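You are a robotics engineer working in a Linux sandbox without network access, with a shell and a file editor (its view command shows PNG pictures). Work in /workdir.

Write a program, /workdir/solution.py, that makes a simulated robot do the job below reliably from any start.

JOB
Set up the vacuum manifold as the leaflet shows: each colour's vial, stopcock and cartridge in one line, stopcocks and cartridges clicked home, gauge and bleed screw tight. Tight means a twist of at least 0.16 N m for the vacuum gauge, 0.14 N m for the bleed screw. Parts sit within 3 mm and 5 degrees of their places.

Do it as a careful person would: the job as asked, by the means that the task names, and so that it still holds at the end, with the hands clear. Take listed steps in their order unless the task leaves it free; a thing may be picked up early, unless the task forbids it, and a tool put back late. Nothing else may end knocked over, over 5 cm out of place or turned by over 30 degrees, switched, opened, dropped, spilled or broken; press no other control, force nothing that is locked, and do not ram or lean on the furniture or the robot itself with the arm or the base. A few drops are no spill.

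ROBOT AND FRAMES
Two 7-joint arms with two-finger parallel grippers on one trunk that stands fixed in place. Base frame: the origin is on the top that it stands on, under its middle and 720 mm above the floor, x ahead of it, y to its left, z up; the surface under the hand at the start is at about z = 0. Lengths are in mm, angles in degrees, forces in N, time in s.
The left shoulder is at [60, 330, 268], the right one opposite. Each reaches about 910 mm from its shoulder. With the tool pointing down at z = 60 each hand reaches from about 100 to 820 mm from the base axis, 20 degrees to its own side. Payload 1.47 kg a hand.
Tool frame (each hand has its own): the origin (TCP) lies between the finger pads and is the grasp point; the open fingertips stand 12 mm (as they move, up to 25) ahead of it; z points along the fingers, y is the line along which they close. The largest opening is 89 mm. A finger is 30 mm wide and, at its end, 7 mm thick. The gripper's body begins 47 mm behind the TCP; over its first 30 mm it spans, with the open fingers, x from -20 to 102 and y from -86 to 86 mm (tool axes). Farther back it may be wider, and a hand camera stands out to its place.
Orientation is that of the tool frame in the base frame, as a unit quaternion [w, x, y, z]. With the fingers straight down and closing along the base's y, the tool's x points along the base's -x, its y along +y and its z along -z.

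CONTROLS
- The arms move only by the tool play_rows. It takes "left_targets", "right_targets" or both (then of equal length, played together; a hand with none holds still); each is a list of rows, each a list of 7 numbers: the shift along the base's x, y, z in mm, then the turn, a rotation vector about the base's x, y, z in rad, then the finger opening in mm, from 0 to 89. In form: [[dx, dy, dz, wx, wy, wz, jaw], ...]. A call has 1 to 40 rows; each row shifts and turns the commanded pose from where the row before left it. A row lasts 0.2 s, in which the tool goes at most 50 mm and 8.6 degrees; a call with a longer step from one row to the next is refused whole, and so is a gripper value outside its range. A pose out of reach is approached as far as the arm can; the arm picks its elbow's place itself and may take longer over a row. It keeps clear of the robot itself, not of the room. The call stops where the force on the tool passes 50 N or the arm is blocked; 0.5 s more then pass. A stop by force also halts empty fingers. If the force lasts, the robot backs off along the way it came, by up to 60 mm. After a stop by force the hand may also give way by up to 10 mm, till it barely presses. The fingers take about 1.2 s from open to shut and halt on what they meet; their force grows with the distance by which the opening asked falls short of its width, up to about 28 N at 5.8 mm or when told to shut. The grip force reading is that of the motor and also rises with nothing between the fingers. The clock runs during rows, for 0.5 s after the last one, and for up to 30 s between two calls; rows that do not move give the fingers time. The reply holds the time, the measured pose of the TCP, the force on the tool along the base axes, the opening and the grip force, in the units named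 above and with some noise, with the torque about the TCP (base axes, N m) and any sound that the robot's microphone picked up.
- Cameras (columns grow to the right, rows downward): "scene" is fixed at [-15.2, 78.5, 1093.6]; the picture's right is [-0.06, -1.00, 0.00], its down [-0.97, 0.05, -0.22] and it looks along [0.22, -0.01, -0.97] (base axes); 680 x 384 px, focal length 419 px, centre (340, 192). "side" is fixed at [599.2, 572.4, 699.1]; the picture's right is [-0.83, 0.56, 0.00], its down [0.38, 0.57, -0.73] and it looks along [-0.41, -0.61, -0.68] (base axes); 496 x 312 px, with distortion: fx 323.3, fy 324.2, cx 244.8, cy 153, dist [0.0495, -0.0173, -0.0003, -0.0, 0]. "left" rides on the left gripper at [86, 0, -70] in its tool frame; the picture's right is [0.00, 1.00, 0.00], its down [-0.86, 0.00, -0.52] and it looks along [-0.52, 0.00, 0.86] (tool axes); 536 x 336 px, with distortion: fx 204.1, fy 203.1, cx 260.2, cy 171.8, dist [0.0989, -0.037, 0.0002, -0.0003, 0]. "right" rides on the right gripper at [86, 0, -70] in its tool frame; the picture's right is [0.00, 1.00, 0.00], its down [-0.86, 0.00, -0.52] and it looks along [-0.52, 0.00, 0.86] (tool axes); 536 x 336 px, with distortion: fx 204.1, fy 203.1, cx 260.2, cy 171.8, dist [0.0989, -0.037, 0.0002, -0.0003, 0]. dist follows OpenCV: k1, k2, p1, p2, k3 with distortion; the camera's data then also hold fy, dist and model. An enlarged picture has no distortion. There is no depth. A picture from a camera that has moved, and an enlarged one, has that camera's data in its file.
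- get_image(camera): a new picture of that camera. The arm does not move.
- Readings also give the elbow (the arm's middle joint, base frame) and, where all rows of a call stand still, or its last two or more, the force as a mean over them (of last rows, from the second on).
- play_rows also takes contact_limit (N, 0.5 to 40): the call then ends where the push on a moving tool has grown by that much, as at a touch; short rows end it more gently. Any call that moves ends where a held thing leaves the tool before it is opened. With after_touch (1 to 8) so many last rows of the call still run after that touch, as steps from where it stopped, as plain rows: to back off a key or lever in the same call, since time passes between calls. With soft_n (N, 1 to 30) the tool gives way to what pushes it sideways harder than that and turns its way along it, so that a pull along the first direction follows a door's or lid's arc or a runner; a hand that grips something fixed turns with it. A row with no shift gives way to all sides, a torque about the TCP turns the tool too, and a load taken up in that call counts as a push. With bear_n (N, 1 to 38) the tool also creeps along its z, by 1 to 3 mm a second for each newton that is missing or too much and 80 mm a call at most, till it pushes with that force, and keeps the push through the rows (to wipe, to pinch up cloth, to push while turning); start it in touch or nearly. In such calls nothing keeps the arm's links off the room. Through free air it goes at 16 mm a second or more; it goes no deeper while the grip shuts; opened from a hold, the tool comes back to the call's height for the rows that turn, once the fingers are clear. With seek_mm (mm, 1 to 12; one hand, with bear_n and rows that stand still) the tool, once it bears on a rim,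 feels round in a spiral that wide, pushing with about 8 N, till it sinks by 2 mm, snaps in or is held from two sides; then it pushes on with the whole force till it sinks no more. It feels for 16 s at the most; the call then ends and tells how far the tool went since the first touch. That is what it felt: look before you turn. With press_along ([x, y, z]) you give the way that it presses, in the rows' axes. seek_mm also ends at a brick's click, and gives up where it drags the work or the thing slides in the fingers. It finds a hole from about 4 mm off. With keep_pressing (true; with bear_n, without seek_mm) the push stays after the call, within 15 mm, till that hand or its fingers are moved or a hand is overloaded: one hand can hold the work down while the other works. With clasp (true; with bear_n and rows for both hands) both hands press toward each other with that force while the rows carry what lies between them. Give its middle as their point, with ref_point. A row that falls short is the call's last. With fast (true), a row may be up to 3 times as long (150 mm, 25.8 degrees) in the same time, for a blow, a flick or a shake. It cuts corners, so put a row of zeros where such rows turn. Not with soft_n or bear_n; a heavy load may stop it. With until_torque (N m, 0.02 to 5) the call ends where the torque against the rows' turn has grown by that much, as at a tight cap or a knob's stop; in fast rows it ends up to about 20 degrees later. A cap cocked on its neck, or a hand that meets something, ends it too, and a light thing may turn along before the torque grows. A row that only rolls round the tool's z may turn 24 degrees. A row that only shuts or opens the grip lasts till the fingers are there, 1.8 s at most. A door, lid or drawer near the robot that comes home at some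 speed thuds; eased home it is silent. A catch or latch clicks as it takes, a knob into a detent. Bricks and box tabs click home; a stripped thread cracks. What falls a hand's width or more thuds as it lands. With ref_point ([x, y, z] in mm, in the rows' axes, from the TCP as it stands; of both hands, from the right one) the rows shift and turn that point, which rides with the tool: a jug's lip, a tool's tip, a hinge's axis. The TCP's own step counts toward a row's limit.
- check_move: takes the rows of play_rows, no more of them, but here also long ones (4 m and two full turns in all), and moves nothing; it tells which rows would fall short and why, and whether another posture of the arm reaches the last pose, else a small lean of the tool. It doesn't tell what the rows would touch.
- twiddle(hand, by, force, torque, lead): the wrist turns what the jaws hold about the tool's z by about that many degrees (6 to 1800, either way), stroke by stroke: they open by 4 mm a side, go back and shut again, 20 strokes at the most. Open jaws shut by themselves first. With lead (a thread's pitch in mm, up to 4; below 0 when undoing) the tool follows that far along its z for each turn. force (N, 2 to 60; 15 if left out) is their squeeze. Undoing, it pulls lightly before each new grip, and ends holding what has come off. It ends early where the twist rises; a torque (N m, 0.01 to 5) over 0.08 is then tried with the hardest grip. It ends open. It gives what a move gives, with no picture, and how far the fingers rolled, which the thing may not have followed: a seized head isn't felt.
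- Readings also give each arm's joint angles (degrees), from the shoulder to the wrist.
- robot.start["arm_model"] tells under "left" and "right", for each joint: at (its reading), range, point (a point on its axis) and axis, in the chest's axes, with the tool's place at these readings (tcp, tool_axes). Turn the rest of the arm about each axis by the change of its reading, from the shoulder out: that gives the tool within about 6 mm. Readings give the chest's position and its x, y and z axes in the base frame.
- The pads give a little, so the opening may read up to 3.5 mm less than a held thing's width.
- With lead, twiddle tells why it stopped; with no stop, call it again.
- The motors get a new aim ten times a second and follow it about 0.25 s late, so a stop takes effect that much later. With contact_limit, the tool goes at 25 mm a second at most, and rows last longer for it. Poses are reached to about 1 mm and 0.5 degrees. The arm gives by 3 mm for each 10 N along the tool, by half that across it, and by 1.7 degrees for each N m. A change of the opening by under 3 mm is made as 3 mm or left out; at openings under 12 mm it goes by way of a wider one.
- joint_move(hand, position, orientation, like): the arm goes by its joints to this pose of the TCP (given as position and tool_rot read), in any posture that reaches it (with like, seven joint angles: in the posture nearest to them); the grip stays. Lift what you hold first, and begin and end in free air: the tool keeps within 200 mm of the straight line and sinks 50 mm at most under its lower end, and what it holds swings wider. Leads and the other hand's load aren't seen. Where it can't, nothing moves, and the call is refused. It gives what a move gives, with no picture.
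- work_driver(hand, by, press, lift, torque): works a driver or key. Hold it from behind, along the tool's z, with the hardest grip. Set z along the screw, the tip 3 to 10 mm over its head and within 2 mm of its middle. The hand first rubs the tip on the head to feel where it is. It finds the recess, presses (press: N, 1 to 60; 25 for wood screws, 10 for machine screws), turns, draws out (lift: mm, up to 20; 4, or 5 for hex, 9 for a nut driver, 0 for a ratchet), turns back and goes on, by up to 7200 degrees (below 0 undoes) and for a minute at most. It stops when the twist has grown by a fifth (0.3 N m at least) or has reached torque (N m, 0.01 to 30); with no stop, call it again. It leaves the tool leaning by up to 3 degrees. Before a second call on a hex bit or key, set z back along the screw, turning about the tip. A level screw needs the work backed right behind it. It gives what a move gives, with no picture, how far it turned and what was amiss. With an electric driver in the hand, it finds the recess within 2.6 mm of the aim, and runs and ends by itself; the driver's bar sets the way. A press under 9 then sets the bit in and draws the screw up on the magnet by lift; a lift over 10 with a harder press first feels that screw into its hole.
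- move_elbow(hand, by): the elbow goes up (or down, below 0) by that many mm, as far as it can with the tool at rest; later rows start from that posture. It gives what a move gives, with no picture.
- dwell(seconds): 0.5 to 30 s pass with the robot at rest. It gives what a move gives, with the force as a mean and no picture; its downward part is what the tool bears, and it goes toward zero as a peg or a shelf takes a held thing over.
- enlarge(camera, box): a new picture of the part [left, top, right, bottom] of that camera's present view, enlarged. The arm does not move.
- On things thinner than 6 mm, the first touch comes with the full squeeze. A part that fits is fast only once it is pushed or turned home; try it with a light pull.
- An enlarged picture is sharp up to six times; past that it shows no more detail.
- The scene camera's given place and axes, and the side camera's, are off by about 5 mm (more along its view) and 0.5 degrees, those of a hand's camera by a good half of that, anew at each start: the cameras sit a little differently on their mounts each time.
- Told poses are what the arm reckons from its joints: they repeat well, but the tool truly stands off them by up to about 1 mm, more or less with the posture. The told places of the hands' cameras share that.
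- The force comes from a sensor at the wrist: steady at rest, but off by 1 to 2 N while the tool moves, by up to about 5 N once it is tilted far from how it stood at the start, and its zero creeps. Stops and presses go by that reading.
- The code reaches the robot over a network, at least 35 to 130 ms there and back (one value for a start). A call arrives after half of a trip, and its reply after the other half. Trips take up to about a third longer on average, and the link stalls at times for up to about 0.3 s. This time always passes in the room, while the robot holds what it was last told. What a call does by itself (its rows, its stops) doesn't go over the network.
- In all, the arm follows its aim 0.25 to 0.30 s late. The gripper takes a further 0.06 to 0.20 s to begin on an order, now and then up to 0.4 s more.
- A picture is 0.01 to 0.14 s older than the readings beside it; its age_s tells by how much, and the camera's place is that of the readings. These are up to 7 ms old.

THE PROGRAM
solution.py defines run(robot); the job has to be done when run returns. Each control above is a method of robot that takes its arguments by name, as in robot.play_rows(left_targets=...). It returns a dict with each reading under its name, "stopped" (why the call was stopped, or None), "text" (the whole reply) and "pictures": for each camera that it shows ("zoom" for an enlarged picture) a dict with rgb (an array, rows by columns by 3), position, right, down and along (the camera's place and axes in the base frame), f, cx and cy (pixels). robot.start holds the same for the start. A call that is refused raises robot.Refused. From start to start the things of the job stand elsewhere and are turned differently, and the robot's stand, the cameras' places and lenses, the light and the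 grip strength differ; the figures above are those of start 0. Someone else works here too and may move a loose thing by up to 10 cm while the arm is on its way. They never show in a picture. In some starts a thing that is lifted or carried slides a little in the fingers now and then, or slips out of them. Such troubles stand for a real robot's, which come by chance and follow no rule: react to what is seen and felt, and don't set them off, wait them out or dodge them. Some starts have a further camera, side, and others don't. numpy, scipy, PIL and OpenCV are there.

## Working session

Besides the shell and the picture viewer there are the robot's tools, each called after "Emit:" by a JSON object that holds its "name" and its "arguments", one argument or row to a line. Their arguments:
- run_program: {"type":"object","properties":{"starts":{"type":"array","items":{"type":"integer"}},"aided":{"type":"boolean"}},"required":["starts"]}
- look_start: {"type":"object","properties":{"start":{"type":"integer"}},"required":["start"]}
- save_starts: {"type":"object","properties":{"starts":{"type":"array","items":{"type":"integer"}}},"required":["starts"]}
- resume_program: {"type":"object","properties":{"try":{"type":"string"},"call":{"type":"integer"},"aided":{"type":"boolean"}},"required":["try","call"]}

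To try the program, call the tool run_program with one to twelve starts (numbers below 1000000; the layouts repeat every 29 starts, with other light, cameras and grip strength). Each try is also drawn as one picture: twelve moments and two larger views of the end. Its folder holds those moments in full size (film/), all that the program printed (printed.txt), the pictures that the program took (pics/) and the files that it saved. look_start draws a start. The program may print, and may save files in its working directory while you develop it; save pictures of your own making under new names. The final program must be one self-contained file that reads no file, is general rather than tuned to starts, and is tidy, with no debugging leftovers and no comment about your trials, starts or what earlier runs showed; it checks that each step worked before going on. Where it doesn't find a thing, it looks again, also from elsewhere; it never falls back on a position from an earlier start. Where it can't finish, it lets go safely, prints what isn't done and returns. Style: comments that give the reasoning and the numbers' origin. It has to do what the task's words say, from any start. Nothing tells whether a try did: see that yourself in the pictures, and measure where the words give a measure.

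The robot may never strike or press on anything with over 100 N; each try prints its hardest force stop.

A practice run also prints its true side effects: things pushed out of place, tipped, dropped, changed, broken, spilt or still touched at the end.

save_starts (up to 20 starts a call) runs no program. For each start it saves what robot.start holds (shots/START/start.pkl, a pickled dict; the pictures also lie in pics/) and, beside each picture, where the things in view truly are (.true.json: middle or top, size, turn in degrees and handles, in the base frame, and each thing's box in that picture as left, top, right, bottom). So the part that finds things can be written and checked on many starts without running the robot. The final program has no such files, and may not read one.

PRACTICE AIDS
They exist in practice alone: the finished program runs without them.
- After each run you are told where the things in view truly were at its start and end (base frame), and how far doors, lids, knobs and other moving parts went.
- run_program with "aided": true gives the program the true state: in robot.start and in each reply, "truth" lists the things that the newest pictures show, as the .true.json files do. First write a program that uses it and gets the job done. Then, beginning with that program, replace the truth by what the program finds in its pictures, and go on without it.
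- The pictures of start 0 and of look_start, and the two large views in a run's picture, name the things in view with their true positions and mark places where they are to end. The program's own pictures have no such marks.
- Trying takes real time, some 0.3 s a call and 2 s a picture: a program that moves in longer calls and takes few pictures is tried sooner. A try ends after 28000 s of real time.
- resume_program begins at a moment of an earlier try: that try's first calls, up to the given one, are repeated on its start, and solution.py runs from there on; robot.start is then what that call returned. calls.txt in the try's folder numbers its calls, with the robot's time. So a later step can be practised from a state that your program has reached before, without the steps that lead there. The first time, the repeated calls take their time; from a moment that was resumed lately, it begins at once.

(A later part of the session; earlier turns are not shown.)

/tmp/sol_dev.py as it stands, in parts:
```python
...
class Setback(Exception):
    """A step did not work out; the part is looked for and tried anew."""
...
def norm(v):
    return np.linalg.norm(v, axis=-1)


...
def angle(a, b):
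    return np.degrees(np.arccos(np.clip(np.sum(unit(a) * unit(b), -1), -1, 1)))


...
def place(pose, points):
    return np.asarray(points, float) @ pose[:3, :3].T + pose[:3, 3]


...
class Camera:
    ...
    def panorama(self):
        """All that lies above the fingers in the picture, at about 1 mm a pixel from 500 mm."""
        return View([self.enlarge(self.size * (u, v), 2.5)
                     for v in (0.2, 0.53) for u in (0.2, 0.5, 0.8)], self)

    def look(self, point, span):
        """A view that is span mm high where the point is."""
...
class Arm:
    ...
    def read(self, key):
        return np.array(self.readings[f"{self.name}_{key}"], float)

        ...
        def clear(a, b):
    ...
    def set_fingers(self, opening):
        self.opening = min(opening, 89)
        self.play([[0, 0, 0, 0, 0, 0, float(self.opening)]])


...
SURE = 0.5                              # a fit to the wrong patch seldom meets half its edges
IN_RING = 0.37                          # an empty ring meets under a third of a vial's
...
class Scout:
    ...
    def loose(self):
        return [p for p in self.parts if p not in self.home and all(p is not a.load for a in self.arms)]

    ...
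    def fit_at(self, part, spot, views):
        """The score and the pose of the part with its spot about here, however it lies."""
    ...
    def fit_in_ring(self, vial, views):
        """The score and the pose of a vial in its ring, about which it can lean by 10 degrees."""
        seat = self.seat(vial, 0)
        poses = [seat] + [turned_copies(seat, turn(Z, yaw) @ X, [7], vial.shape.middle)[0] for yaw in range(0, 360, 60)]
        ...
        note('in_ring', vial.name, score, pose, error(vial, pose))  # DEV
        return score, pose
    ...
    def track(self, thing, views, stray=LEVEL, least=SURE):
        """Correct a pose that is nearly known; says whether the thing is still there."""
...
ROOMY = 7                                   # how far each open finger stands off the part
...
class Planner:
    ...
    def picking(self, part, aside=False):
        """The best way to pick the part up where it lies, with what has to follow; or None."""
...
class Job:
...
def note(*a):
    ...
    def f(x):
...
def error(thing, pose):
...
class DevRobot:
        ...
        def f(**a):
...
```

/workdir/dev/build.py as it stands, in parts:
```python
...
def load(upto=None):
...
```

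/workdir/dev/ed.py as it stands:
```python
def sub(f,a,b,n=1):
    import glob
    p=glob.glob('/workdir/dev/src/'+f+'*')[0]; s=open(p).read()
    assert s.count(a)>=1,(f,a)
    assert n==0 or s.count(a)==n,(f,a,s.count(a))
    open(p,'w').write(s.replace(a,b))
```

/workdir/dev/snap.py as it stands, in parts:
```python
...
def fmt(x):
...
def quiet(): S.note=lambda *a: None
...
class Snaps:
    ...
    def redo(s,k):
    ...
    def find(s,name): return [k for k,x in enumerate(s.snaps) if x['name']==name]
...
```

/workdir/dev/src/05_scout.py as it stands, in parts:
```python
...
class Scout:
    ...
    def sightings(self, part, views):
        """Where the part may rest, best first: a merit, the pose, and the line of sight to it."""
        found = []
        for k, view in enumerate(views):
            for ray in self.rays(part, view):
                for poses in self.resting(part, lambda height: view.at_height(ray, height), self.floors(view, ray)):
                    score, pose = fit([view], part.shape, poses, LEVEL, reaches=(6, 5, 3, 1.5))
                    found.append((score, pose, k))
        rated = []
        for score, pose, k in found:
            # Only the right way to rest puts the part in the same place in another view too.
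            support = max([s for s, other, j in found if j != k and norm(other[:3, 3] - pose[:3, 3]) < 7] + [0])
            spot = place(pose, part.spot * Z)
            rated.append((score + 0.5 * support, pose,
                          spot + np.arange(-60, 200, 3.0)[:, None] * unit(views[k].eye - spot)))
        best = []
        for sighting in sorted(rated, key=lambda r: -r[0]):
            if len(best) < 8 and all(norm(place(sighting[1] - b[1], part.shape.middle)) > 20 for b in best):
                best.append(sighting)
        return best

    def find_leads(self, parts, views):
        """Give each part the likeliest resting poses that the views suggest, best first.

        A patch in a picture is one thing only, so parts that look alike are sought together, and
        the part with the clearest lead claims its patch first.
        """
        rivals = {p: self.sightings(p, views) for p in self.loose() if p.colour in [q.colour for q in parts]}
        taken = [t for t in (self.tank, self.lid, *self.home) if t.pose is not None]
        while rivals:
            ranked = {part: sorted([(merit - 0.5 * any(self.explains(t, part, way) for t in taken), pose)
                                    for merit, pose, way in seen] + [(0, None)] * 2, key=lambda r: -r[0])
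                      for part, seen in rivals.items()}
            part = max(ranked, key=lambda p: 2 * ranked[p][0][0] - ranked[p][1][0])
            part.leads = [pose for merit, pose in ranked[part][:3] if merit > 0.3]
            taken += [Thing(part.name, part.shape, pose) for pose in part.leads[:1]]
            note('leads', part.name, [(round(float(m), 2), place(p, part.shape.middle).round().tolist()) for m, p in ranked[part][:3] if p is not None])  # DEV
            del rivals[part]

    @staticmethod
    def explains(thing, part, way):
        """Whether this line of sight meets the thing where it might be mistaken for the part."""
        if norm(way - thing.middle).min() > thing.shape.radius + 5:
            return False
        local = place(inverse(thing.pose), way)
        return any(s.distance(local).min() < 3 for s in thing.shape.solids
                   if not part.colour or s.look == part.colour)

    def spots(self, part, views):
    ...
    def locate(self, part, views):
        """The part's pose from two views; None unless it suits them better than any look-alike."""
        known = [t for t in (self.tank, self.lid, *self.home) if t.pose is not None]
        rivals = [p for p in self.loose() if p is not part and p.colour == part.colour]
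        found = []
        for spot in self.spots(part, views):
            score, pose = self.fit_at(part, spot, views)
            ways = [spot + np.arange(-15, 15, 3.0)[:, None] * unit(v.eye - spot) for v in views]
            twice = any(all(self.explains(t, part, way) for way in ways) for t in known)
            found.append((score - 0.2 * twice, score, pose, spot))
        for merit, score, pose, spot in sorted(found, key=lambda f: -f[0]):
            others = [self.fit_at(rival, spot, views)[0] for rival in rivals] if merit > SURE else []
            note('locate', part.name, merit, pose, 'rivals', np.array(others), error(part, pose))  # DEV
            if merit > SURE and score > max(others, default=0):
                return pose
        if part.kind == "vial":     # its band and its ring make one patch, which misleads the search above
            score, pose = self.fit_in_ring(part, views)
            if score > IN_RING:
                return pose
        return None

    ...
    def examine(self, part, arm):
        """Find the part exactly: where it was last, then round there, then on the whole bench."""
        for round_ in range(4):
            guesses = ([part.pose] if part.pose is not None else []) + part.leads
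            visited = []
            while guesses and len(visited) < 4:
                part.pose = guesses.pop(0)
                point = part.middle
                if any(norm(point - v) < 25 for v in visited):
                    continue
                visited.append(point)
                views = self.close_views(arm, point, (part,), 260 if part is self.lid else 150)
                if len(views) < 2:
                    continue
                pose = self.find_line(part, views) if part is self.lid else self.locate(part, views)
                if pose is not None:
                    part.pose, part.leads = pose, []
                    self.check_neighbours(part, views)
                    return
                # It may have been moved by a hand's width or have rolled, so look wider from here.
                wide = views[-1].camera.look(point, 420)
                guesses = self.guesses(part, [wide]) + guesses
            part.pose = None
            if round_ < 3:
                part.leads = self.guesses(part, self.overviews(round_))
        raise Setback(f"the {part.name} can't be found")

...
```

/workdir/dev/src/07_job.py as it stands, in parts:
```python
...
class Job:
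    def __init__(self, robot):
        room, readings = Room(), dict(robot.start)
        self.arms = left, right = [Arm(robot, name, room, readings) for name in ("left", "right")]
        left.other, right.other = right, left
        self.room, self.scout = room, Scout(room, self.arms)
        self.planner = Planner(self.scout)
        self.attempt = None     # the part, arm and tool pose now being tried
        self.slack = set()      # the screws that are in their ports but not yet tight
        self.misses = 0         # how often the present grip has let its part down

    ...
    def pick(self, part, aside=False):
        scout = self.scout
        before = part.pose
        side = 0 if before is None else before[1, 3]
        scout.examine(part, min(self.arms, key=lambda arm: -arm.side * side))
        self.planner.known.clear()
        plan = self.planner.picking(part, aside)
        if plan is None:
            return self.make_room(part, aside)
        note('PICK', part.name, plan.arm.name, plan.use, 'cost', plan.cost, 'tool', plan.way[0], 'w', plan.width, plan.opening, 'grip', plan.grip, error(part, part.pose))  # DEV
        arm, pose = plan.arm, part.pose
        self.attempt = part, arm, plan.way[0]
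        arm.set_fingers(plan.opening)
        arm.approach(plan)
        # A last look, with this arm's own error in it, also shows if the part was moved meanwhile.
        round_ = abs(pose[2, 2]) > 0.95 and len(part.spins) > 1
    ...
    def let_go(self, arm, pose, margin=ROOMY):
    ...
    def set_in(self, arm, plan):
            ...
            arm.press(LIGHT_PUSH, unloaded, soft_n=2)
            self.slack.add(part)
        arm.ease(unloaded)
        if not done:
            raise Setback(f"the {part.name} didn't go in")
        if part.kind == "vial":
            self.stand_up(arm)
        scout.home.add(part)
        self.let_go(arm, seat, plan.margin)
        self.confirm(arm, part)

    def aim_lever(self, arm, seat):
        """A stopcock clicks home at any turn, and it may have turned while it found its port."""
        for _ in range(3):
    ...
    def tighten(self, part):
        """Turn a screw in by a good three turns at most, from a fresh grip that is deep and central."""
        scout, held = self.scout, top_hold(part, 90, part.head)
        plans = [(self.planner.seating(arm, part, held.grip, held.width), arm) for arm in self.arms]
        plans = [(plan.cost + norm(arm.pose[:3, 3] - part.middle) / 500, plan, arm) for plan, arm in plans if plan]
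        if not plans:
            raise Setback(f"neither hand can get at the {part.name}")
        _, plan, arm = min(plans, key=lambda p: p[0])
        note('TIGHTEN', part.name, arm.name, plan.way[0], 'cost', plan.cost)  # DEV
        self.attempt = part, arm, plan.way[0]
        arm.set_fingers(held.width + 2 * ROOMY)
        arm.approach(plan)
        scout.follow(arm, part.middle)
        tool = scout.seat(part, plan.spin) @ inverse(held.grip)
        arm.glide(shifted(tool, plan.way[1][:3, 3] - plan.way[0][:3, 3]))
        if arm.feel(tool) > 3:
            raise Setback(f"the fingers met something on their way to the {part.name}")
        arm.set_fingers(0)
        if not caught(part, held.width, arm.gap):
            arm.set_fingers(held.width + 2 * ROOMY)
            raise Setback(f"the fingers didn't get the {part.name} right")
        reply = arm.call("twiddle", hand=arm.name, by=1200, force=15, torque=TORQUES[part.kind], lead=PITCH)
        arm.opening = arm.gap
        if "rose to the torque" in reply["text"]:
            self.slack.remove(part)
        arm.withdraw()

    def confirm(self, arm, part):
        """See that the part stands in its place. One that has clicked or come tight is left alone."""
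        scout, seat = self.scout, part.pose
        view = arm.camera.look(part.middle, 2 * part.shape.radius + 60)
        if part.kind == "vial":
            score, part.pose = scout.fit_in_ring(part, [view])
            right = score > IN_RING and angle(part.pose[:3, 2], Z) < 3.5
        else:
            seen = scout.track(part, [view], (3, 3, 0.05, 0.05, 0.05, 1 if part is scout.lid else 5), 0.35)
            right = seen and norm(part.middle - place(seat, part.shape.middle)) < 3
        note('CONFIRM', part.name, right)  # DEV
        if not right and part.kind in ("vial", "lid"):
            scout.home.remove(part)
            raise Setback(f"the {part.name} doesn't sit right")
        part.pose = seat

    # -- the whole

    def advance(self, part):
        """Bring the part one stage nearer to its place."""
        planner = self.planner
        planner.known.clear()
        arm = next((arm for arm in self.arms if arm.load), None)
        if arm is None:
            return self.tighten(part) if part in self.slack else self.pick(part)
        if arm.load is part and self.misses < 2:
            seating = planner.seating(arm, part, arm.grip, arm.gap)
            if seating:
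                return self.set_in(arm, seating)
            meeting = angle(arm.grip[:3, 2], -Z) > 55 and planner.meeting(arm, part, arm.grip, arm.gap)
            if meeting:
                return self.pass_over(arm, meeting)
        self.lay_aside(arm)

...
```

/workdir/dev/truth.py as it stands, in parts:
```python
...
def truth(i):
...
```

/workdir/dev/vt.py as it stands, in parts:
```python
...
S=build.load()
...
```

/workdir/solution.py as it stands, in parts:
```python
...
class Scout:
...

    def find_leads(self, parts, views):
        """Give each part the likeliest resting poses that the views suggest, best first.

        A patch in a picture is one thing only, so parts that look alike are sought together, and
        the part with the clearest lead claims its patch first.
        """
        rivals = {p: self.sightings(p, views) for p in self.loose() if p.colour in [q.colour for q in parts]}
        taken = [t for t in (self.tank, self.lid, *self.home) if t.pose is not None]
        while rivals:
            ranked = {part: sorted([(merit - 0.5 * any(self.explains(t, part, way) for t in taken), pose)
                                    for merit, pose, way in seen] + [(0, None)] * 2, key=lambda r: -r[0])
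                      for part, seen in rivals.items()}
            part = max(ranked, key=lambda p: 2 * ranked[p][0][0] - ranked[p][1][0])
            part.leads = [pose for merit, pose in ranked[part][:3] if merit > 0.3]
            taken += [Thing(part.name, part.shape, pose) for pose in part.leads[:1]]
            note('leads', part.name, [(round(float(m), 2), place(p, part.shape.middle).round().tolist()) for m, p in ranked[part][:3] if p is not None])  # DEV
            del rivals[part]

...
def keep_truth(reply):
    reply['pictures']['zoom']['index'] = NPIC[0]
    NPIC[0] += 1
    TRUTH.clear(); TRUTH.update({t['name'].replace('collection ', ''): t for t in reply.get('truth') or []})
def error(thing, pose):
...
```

```bash
cd /workdir && cat > /tmp/p6.py <<'EOF'
import sys; sys.path.insert(0,'/workdir/dev')
from ed import sub
p='/workdir/dev/src/07_job.py'; s=open(p).read()
a=s.index('    def confirm('); b=s.index('    # -- the whole')
s=s[:a]+'''    def confirm(self, arm, part):
        """See that a vial or the lid sits right; the other parts click, or come tight."""
        scout, seat = self.scout, part.pose
        view = arm.camera.look(part.middle, 2 * part.shape.radius + 60)
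        if part.kind == "vial":
            score, part.pose = scout.fit_in_ring(part, [view])
            right = score > IN_RING and angle(part.pose[:3, 2], Z) < 3.5
        else:
            right = scout.track(part, [view], (3, 3, 0.05, 0.05, 0.05, 1), 0.35) and norm(part.pose - seat)[:2].max() < 3
        note('CONFIRM', part.name, right)  # DEV
        if not right:
            scout.home.remove(part)
            raise Setback(f"the {part.name} doesn't sit right")
        part.pose = seat

'''+s[b:]
open(p,'w').write(s)
sub('07','norm(part.pose - seat)[:2].max() < 3','norm((part.pose - seat)[:3, 3]) < 3')
sub('07','''        self.let_go(arm, seat, plan.margin)
        self.confirm(arm, part)
''','''        self.let_go(arm, seat, plan.margin)
        if part.kind in ("vial", "lid"):
            self.confirm(arm, part)
        else: arm.camera.look(part.middle, 150); note('HOME', part.name, error(part, seat))  # DEV
''')
sub('07','''            arm.set_fingers(held.width + 2 * ROOMY)
            raise Setback(f"the fingers didn't get the {part.name} right")
        reply''','''            arm.set_fingers(held.width + 2 * ROOMY)
            scout.home.remove(part)
            raise Setback(f"the {part.name} isn't in its port")
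        reply''')
sub('07','''        self.planner.known.clear()
        plan = self.planner.picking(part, aside)
''','''        offset = (part.pose - scout.seat(part, 0))[:3, 3]
        if part in self.slack and norm(offset[:2]) < 4 and abs(offset[2]) < part.mouth:
            return scout.home.add(part)     # it is in its port after all, and would take the lid along
        self.planner.known.clear()
        plan = self.planner.picking(part, aside)
''')
sub('07','return self.tighten(part) if part in self.slack else self.pick(part)','return self.tighten(part) if part in self.scout.home else self.pick(part)')
sub('07','# the screws that are in their ports but not yet tight','# the screws that have been set in but aren\'t yet tight')
# bleed acceptance and weak candidates
sub('05','''        for merit, score, pose, spot in sorted(found, key=lambda f: -f[0]):
            others = [self.fit_at(rival, spot, views)[0] for rival in rivals] if merit > SURE else []
            note('locate', part.name, merit, pose, 'rivals', np.array(others), error(part, pose))  # DEV
            if merit > SURE and score > max(others, default=0):
                return pose
''','''        found.sort(key=lambda f: -f[0])
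        sure = SURE + 0.1 * (part.kind == "bleed")      # any edge at all may pass for one of bare steel
        for merit, score, pose, spot in found:
            others = [self.fit_at(rival, spot, views)[0] for rival in rivals] if merit > sure else []
            note('locate', part.name, merit, pose, 'rivals', np.array(others), error(part, pose))  # DEV
            if merit > sure and score > max(others, default=0):
                return pose
        part.leads = [pose for merit, _, pose, _ in found[:2] if 0.4 < merit <= sure]
''')
sub('05','''        known = [t for t in (self.tank, self.lid, *self.home) if t.pose is not None]
        rivals = [p for p in self.loose() if p is not part and p.colour == part.colour]
''','''        rivals = [p for p in self.loose() if p is not part and p.colour == part.colour]
        known = self.accounted_for(part, *rivals)
''')
sub('05','''        taken = [t for t in (self.tank, self.lid, *self.home) if t.pose is not None]
''','''        taken = self.accounted_for(*rivals)
''')
sub('05','''    @staticmethod
    def explains(''','''    def accounted_for(self, *sought):
        """The things whose places are known, and which might be taken for those that are sought."""
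        things = (self.tank, self.lid, *self.parts, *(arm.base for arm in self.arms))
        return [t for t in things if t.pose is not None and t not in sought]

    @staticmethod
    def explains(''')
sub('05','''                wide = views[-1].camera.look(point, 420)
                guesses = self.guesses(part, [wide]) + guesses
''','''                guesses = part.leads[:1] + self.guesses(part, [views[-1].camera.panorama()]) + guesses
''')
sub('05','''            guesses = ([part.pose] if part.pose is not None else []) + part.leads
            visited = []
            while guesses and len(visited) < 4:
                part.pose = guesses.pop(0)
''','''            guesses = ([part.pose] if part.pose is not None else []) + part.leads
            visited = []
            while guesses and len(visited) < 4:
                part.pose, part.leads = guesses.pop(0), []
''')
sub('05','''            support = max([s for s, other, j in found if j != k and norm(other[:3, 3] - pose[:3, 3]) < 7] + [0])
            spot = place(pose, part.spot * Z)
''','''            spot = place(pose, part.spot * Z)
            support = max([s for s, other, j in found if j != k and norm(place(other, part.spot * Z) - spot) < 7
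                           and (other[:3, 2] @ pose[:3, 2] > 0 or not part.colour)] + [0])
''')
EOF
python /tmp/p6.py && python dev/build.py && cat > /tmp/t4.py <<'EOF'
import sys; sys.path.insert(0,'/workdir/dev')
from snap import *
R=Snaps('018_start58')
for k in (52,55,57,78): print(k, fmt(R.redo(k)), [fmt(p) for p in R.args[0].leads])
for k in (56,79): R.redo(k)
EOF
python /tmp/t4.py | grep -v fit_at | cut -c1-250; cat dev/tloc2.py | head -40
```

```text
locate bleed screw 0.85 [[39.5, -175.1, -0.0] z[-0.0, -0.0, 1.0] x[1.0, -0.07, 0.0]] rivals [0.11] pic #242 err [0.5, -0.1, -0.1] tilt 0/0 yaw -120.0
52 [[39.5, -175.1, -0.0] z[-0.0, -0.0, 1.0] x[1.0, -0.07, 0.0]] ['[[40.7, -175.3, 0.0] z[0.0, -0.0, 1.0] x[1.0, 0.04, -0.0]]', '[[261.5, 76.6, 3.0] z[0.046, -0.89, 0.454] x[1.0, 0.05, -0.0]]', '[[260.1, 32.2, 3.0] z[0.089, -0.887, 0.454] x[0.99, 0.1,
locate bleed screw 0.5 [[87.2, -245.7, 3.0] z[-0.508, 0.732, 0.454] x[-0.82, -0.57, -0.0]] rivals [] pic #265 err [2.6, -5.8, -3.2] tilt 63/90 yaw -146.0
locate bleed screw 0.47 [[78.2, -240.2, 3.0] z[-0.075, 0.888, 0.454] x[-1.0, -0.08, 0.0]] rivals [] pic #265 err [0.1, 2.1, -3.2] tilt 63/90 yaw -146.0
locate bleed screw 0.22 [[47.1, -89.1, 30.0] z[-0.0, 0.0, -1.0] x[1.0, 0.0, -0.0]] rivals [] pic #265 err [-29.9, 139.9, 2.1] tilt 180/90 yaw -146.0
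locate bleed screw 0.15 [[126.5, -130.9, 12.0] z[-0.476, -0.879, -0.0] x[0.88, -0.48, 0.0]] rivals [] pic #265 err [42.4, 84.9, -1.0] tilt 90/90 yaw -146.0
55 None ['[[87.2, -245.7, 3.0] z[-0.508, 0.732, 0.454] x[-0.82, -0.57, -0.0]]', '[[78.2, -240.2, 3.0] z[-0.075, 0.888, 0.454] x[-1.0, -0.08, 0.0]]']
locate bleed screw 0.54 [[56.8, -96.8, -0.0] z[-0.0, 0.0, 1.0] x[1.0, -0.07, 0.0]] rivals [] pic #271 err [-20.2, 132.2, 1.9] tilt 0/90 yaw -146.0
locate bleed screw 0.44 [[45.2, -88.2, 30.0] z[-0.0, 0.0, -1.0] x[0.98, -0.19, -0.0]] rivals [] pic #271 err [-31.8, 140.8, 2.0] tilt 180/90 yaw -146.0
locate bleed screw 0.27 [[111.2, -163.2, 3.0] z[-0.767, 0.453, 0.454] x[-0.51, -0.86, 0.0]] rivals [] pic #271 err [22.7, 72.6, -3.2] tilt 63/90 yaw -146.0
locate bleed screw 0.25 [[113.6, -157.5, 3.0] z[-0.889, 0.052, 0.454] x[-0.06, -1.0, 0.0]] rivals [] pic #271 err [23.3, 72.3, -3.2] tilt 63/90 yaw -146.0
57 None ['[[56.8, -96.8, -0.0] z[-0.0, 0.0, 1.0] x[1.0, -0.07, 0.0]]', '[[45.2, -88.2, 30.0] z[-0.0, 0.0, -1.0] x[0.98, -0.19, -0.0]]']
locate bleed screw 0.41 [[57.7, -101.3, 12.0] z[-0.838, 0.546, 0.0] x[-0.55, -0.84, -0.0]] rivals [] pic #411 err [-31.8, 135.9, -1.0] tilt 90/90 yaw -146.0
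locate bleed screw 0.32 [[182.5, -107.7, 8.0] z[-0.0, -0.0, 1.0] x[0.99, 0.16, 0.0]] rivals [] pic #411 err [105.5, 121.3, 9.9] tilt 0/90 yaw -146.0
locate bleed screw 0.29 [[104.9, -148.4, 25.1] z[-0.998, -0.056, 0.004] x[0.06, -1.0, -0.06]] rivals [] pic #411 err [13.0, 79.8, 12.1] tilt 90/90 yaw -146.0
locate bleed screw 0.26 [[87.6, -170.8, 3.0] z[0.047, 0.89, 0.454] x[-1.0, 0.05, -0.0]] rivals [] pic #411 err [11.3, 71.5, -3.2] tilt 63/90 yaw -146.0
78 None ['[[57.7, -101.3, 12.0] z[-0.838, 0.546, 0.0] x[-0.55, -0.84, -0.0]]']
leads vacuum gauge [(0.35, [314.0, 301.0, 19.0]), (0.19, [282.0, 265.0, 18.0])]
leads bleed screw [(0.16, [336.0, 170.0, 10.0]), (0.08, [241.0, 83.0, 10.0]), (0.08, [46.0, -91.0, 10.0])]
leads bleed screw [(0.61, [76.0, -229.0, 10.0]), (0.22, [316.0, 149.0, 10.0]), (0.22, [395.0, -90.0, 10.0])]
leads vacuum gauge [(0.38, [248.0, 296.0, 19.0]), (0.35, [213.0, 239.0, 35.0]), (0.31, [263.0, 249.0, 45.0])]
import os; os.environ['OMP_NUM_THREADS']='1'
from snap import *
from multiprocessing import Pool
def one(d):
    R=Snaps(d); out=[]
    for k in R.find('locate'):
        f,a,kw=R.load(k); logs=[]; S.note=lambda *x: logs.append(x)
        t=time.process_time(); r=f(*a,**kw); t=time.process_time()-t
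        l=[x for x in logs if x[0]=='locate']
        tr=R.truth.get(a[0].name)
        e=None if r is None or tr is None else (S.place(r,a[0].shape.middle)-tr['centre']).round(1)
        bad=(r is not None and (e is None or S.norm(e)>2.5 or abs(S.angle(r[:3,2],S.Z)-tr['tilt'])>4 and a[0].kind!='cartridge')) or (r is None and tr is not None and all(v.shows(np.array(tr['centre'])) for v in a[1]))
        out.append((bad,f"{R.start}@{k} {a[0].name} {'home' if a[0] in R.job.scout.home else ''} {[(round(float(x[2]),2),x[5].round(2).tolist()) for x in l[:3]]} err {e} true {None if tr is None else (tr['centre'],tr['tilt'])} {t:.1f}s"))
    return out
import time
if __name__=='__main__':
    ds=[d.split('/')[-1] for p in sys.argv[1:] if p!='-q' for d in sorted(glob.glob('/workdir/runs/'+p))]
    rows=sum(Pool(2).map(one,ds),[])
    for bad,t in rows:
        if bad or '-q' not in sys.argv: print(t,'<<<' if bad else '')
    print(len(rows),sum(b for b,_ in rows))
```

```bash
cd /workdir && cat > /tmp/p7.py <<'EOF'
import sys; sys.path.insert(0,'/workdir/dev')
from ed import sub
sub('05','''            support = max([s for s, other, j in found if j != k and norm(place(other, part.spot * Z) - spot) < 7
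                           and (other[:3, 2] @ pose[:3, 2] > 0 or not part.colour)] + [0])
''','''            support = max([s for s, other, j in found if j != k and norm(place(other, part.spot * Z) - spot) < 7] + [0])
''')
sub('05','''        part.leads = [pose for merit, _, pose, _ in found[:2] if 0.4 < merit <= sure]
''','''        # A near miss is worth a better look.
        part.leads = [pose for merit, _, pose, _ in found[:1] if 0.4 < merit <= sure] + part.leads
''')
sub('05','guesses = part.leads[:1] + self','guesses = part.leads + self')
EOF
python /tmp/p7.py && python dev/build.py && cat > /tmp/t5.py <<'EOF'
import os; os.environ['OMP_NUM_THREADS']='1'
import sys; sys.path.insert(0,'/workdir/dev')
from snap import *
from multiprocessing import Pool
from truth import truth
quiet()
def one(d):
    R=Snaps(d); k=R.find('find_leads')[0]; f,a,kw=R.load(k); f(*a,**kw); out=[]
    T={n.replace('collection ',''):t for n,t in truth(R.start%29).items()}
    for p in R.job.scout.parts:
        t=T.get(p.name)
        if t is None: continue
        e=[round(float(S.norm(S.place(l,p.shape.middle)-t['centre']))) for l in p.leads]
        if not e or e[0]>8: out.append((p.name,e))
    return d,out
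if __name__=='__main__':
    for o in Pool(2).imap(one,[d.split('/')[-1] for d in sorted(glob.glob('/workdir/runs/'+sys.argv[1]))]): print(o)
EOF
time python /tmp/t5.py '018*'; python -m pyflakes solution.py 2>/dev/null | head
```

```text
('018_start58', [])
('018_start59', [])
('018_start60', [])
('018_start62', [])
('018_start64', [])
('018_start65', [])
('018_start66', [])
('018_start67', [])
real	1m51.024s
user	3m35.460s
sys	0m1.778s
```

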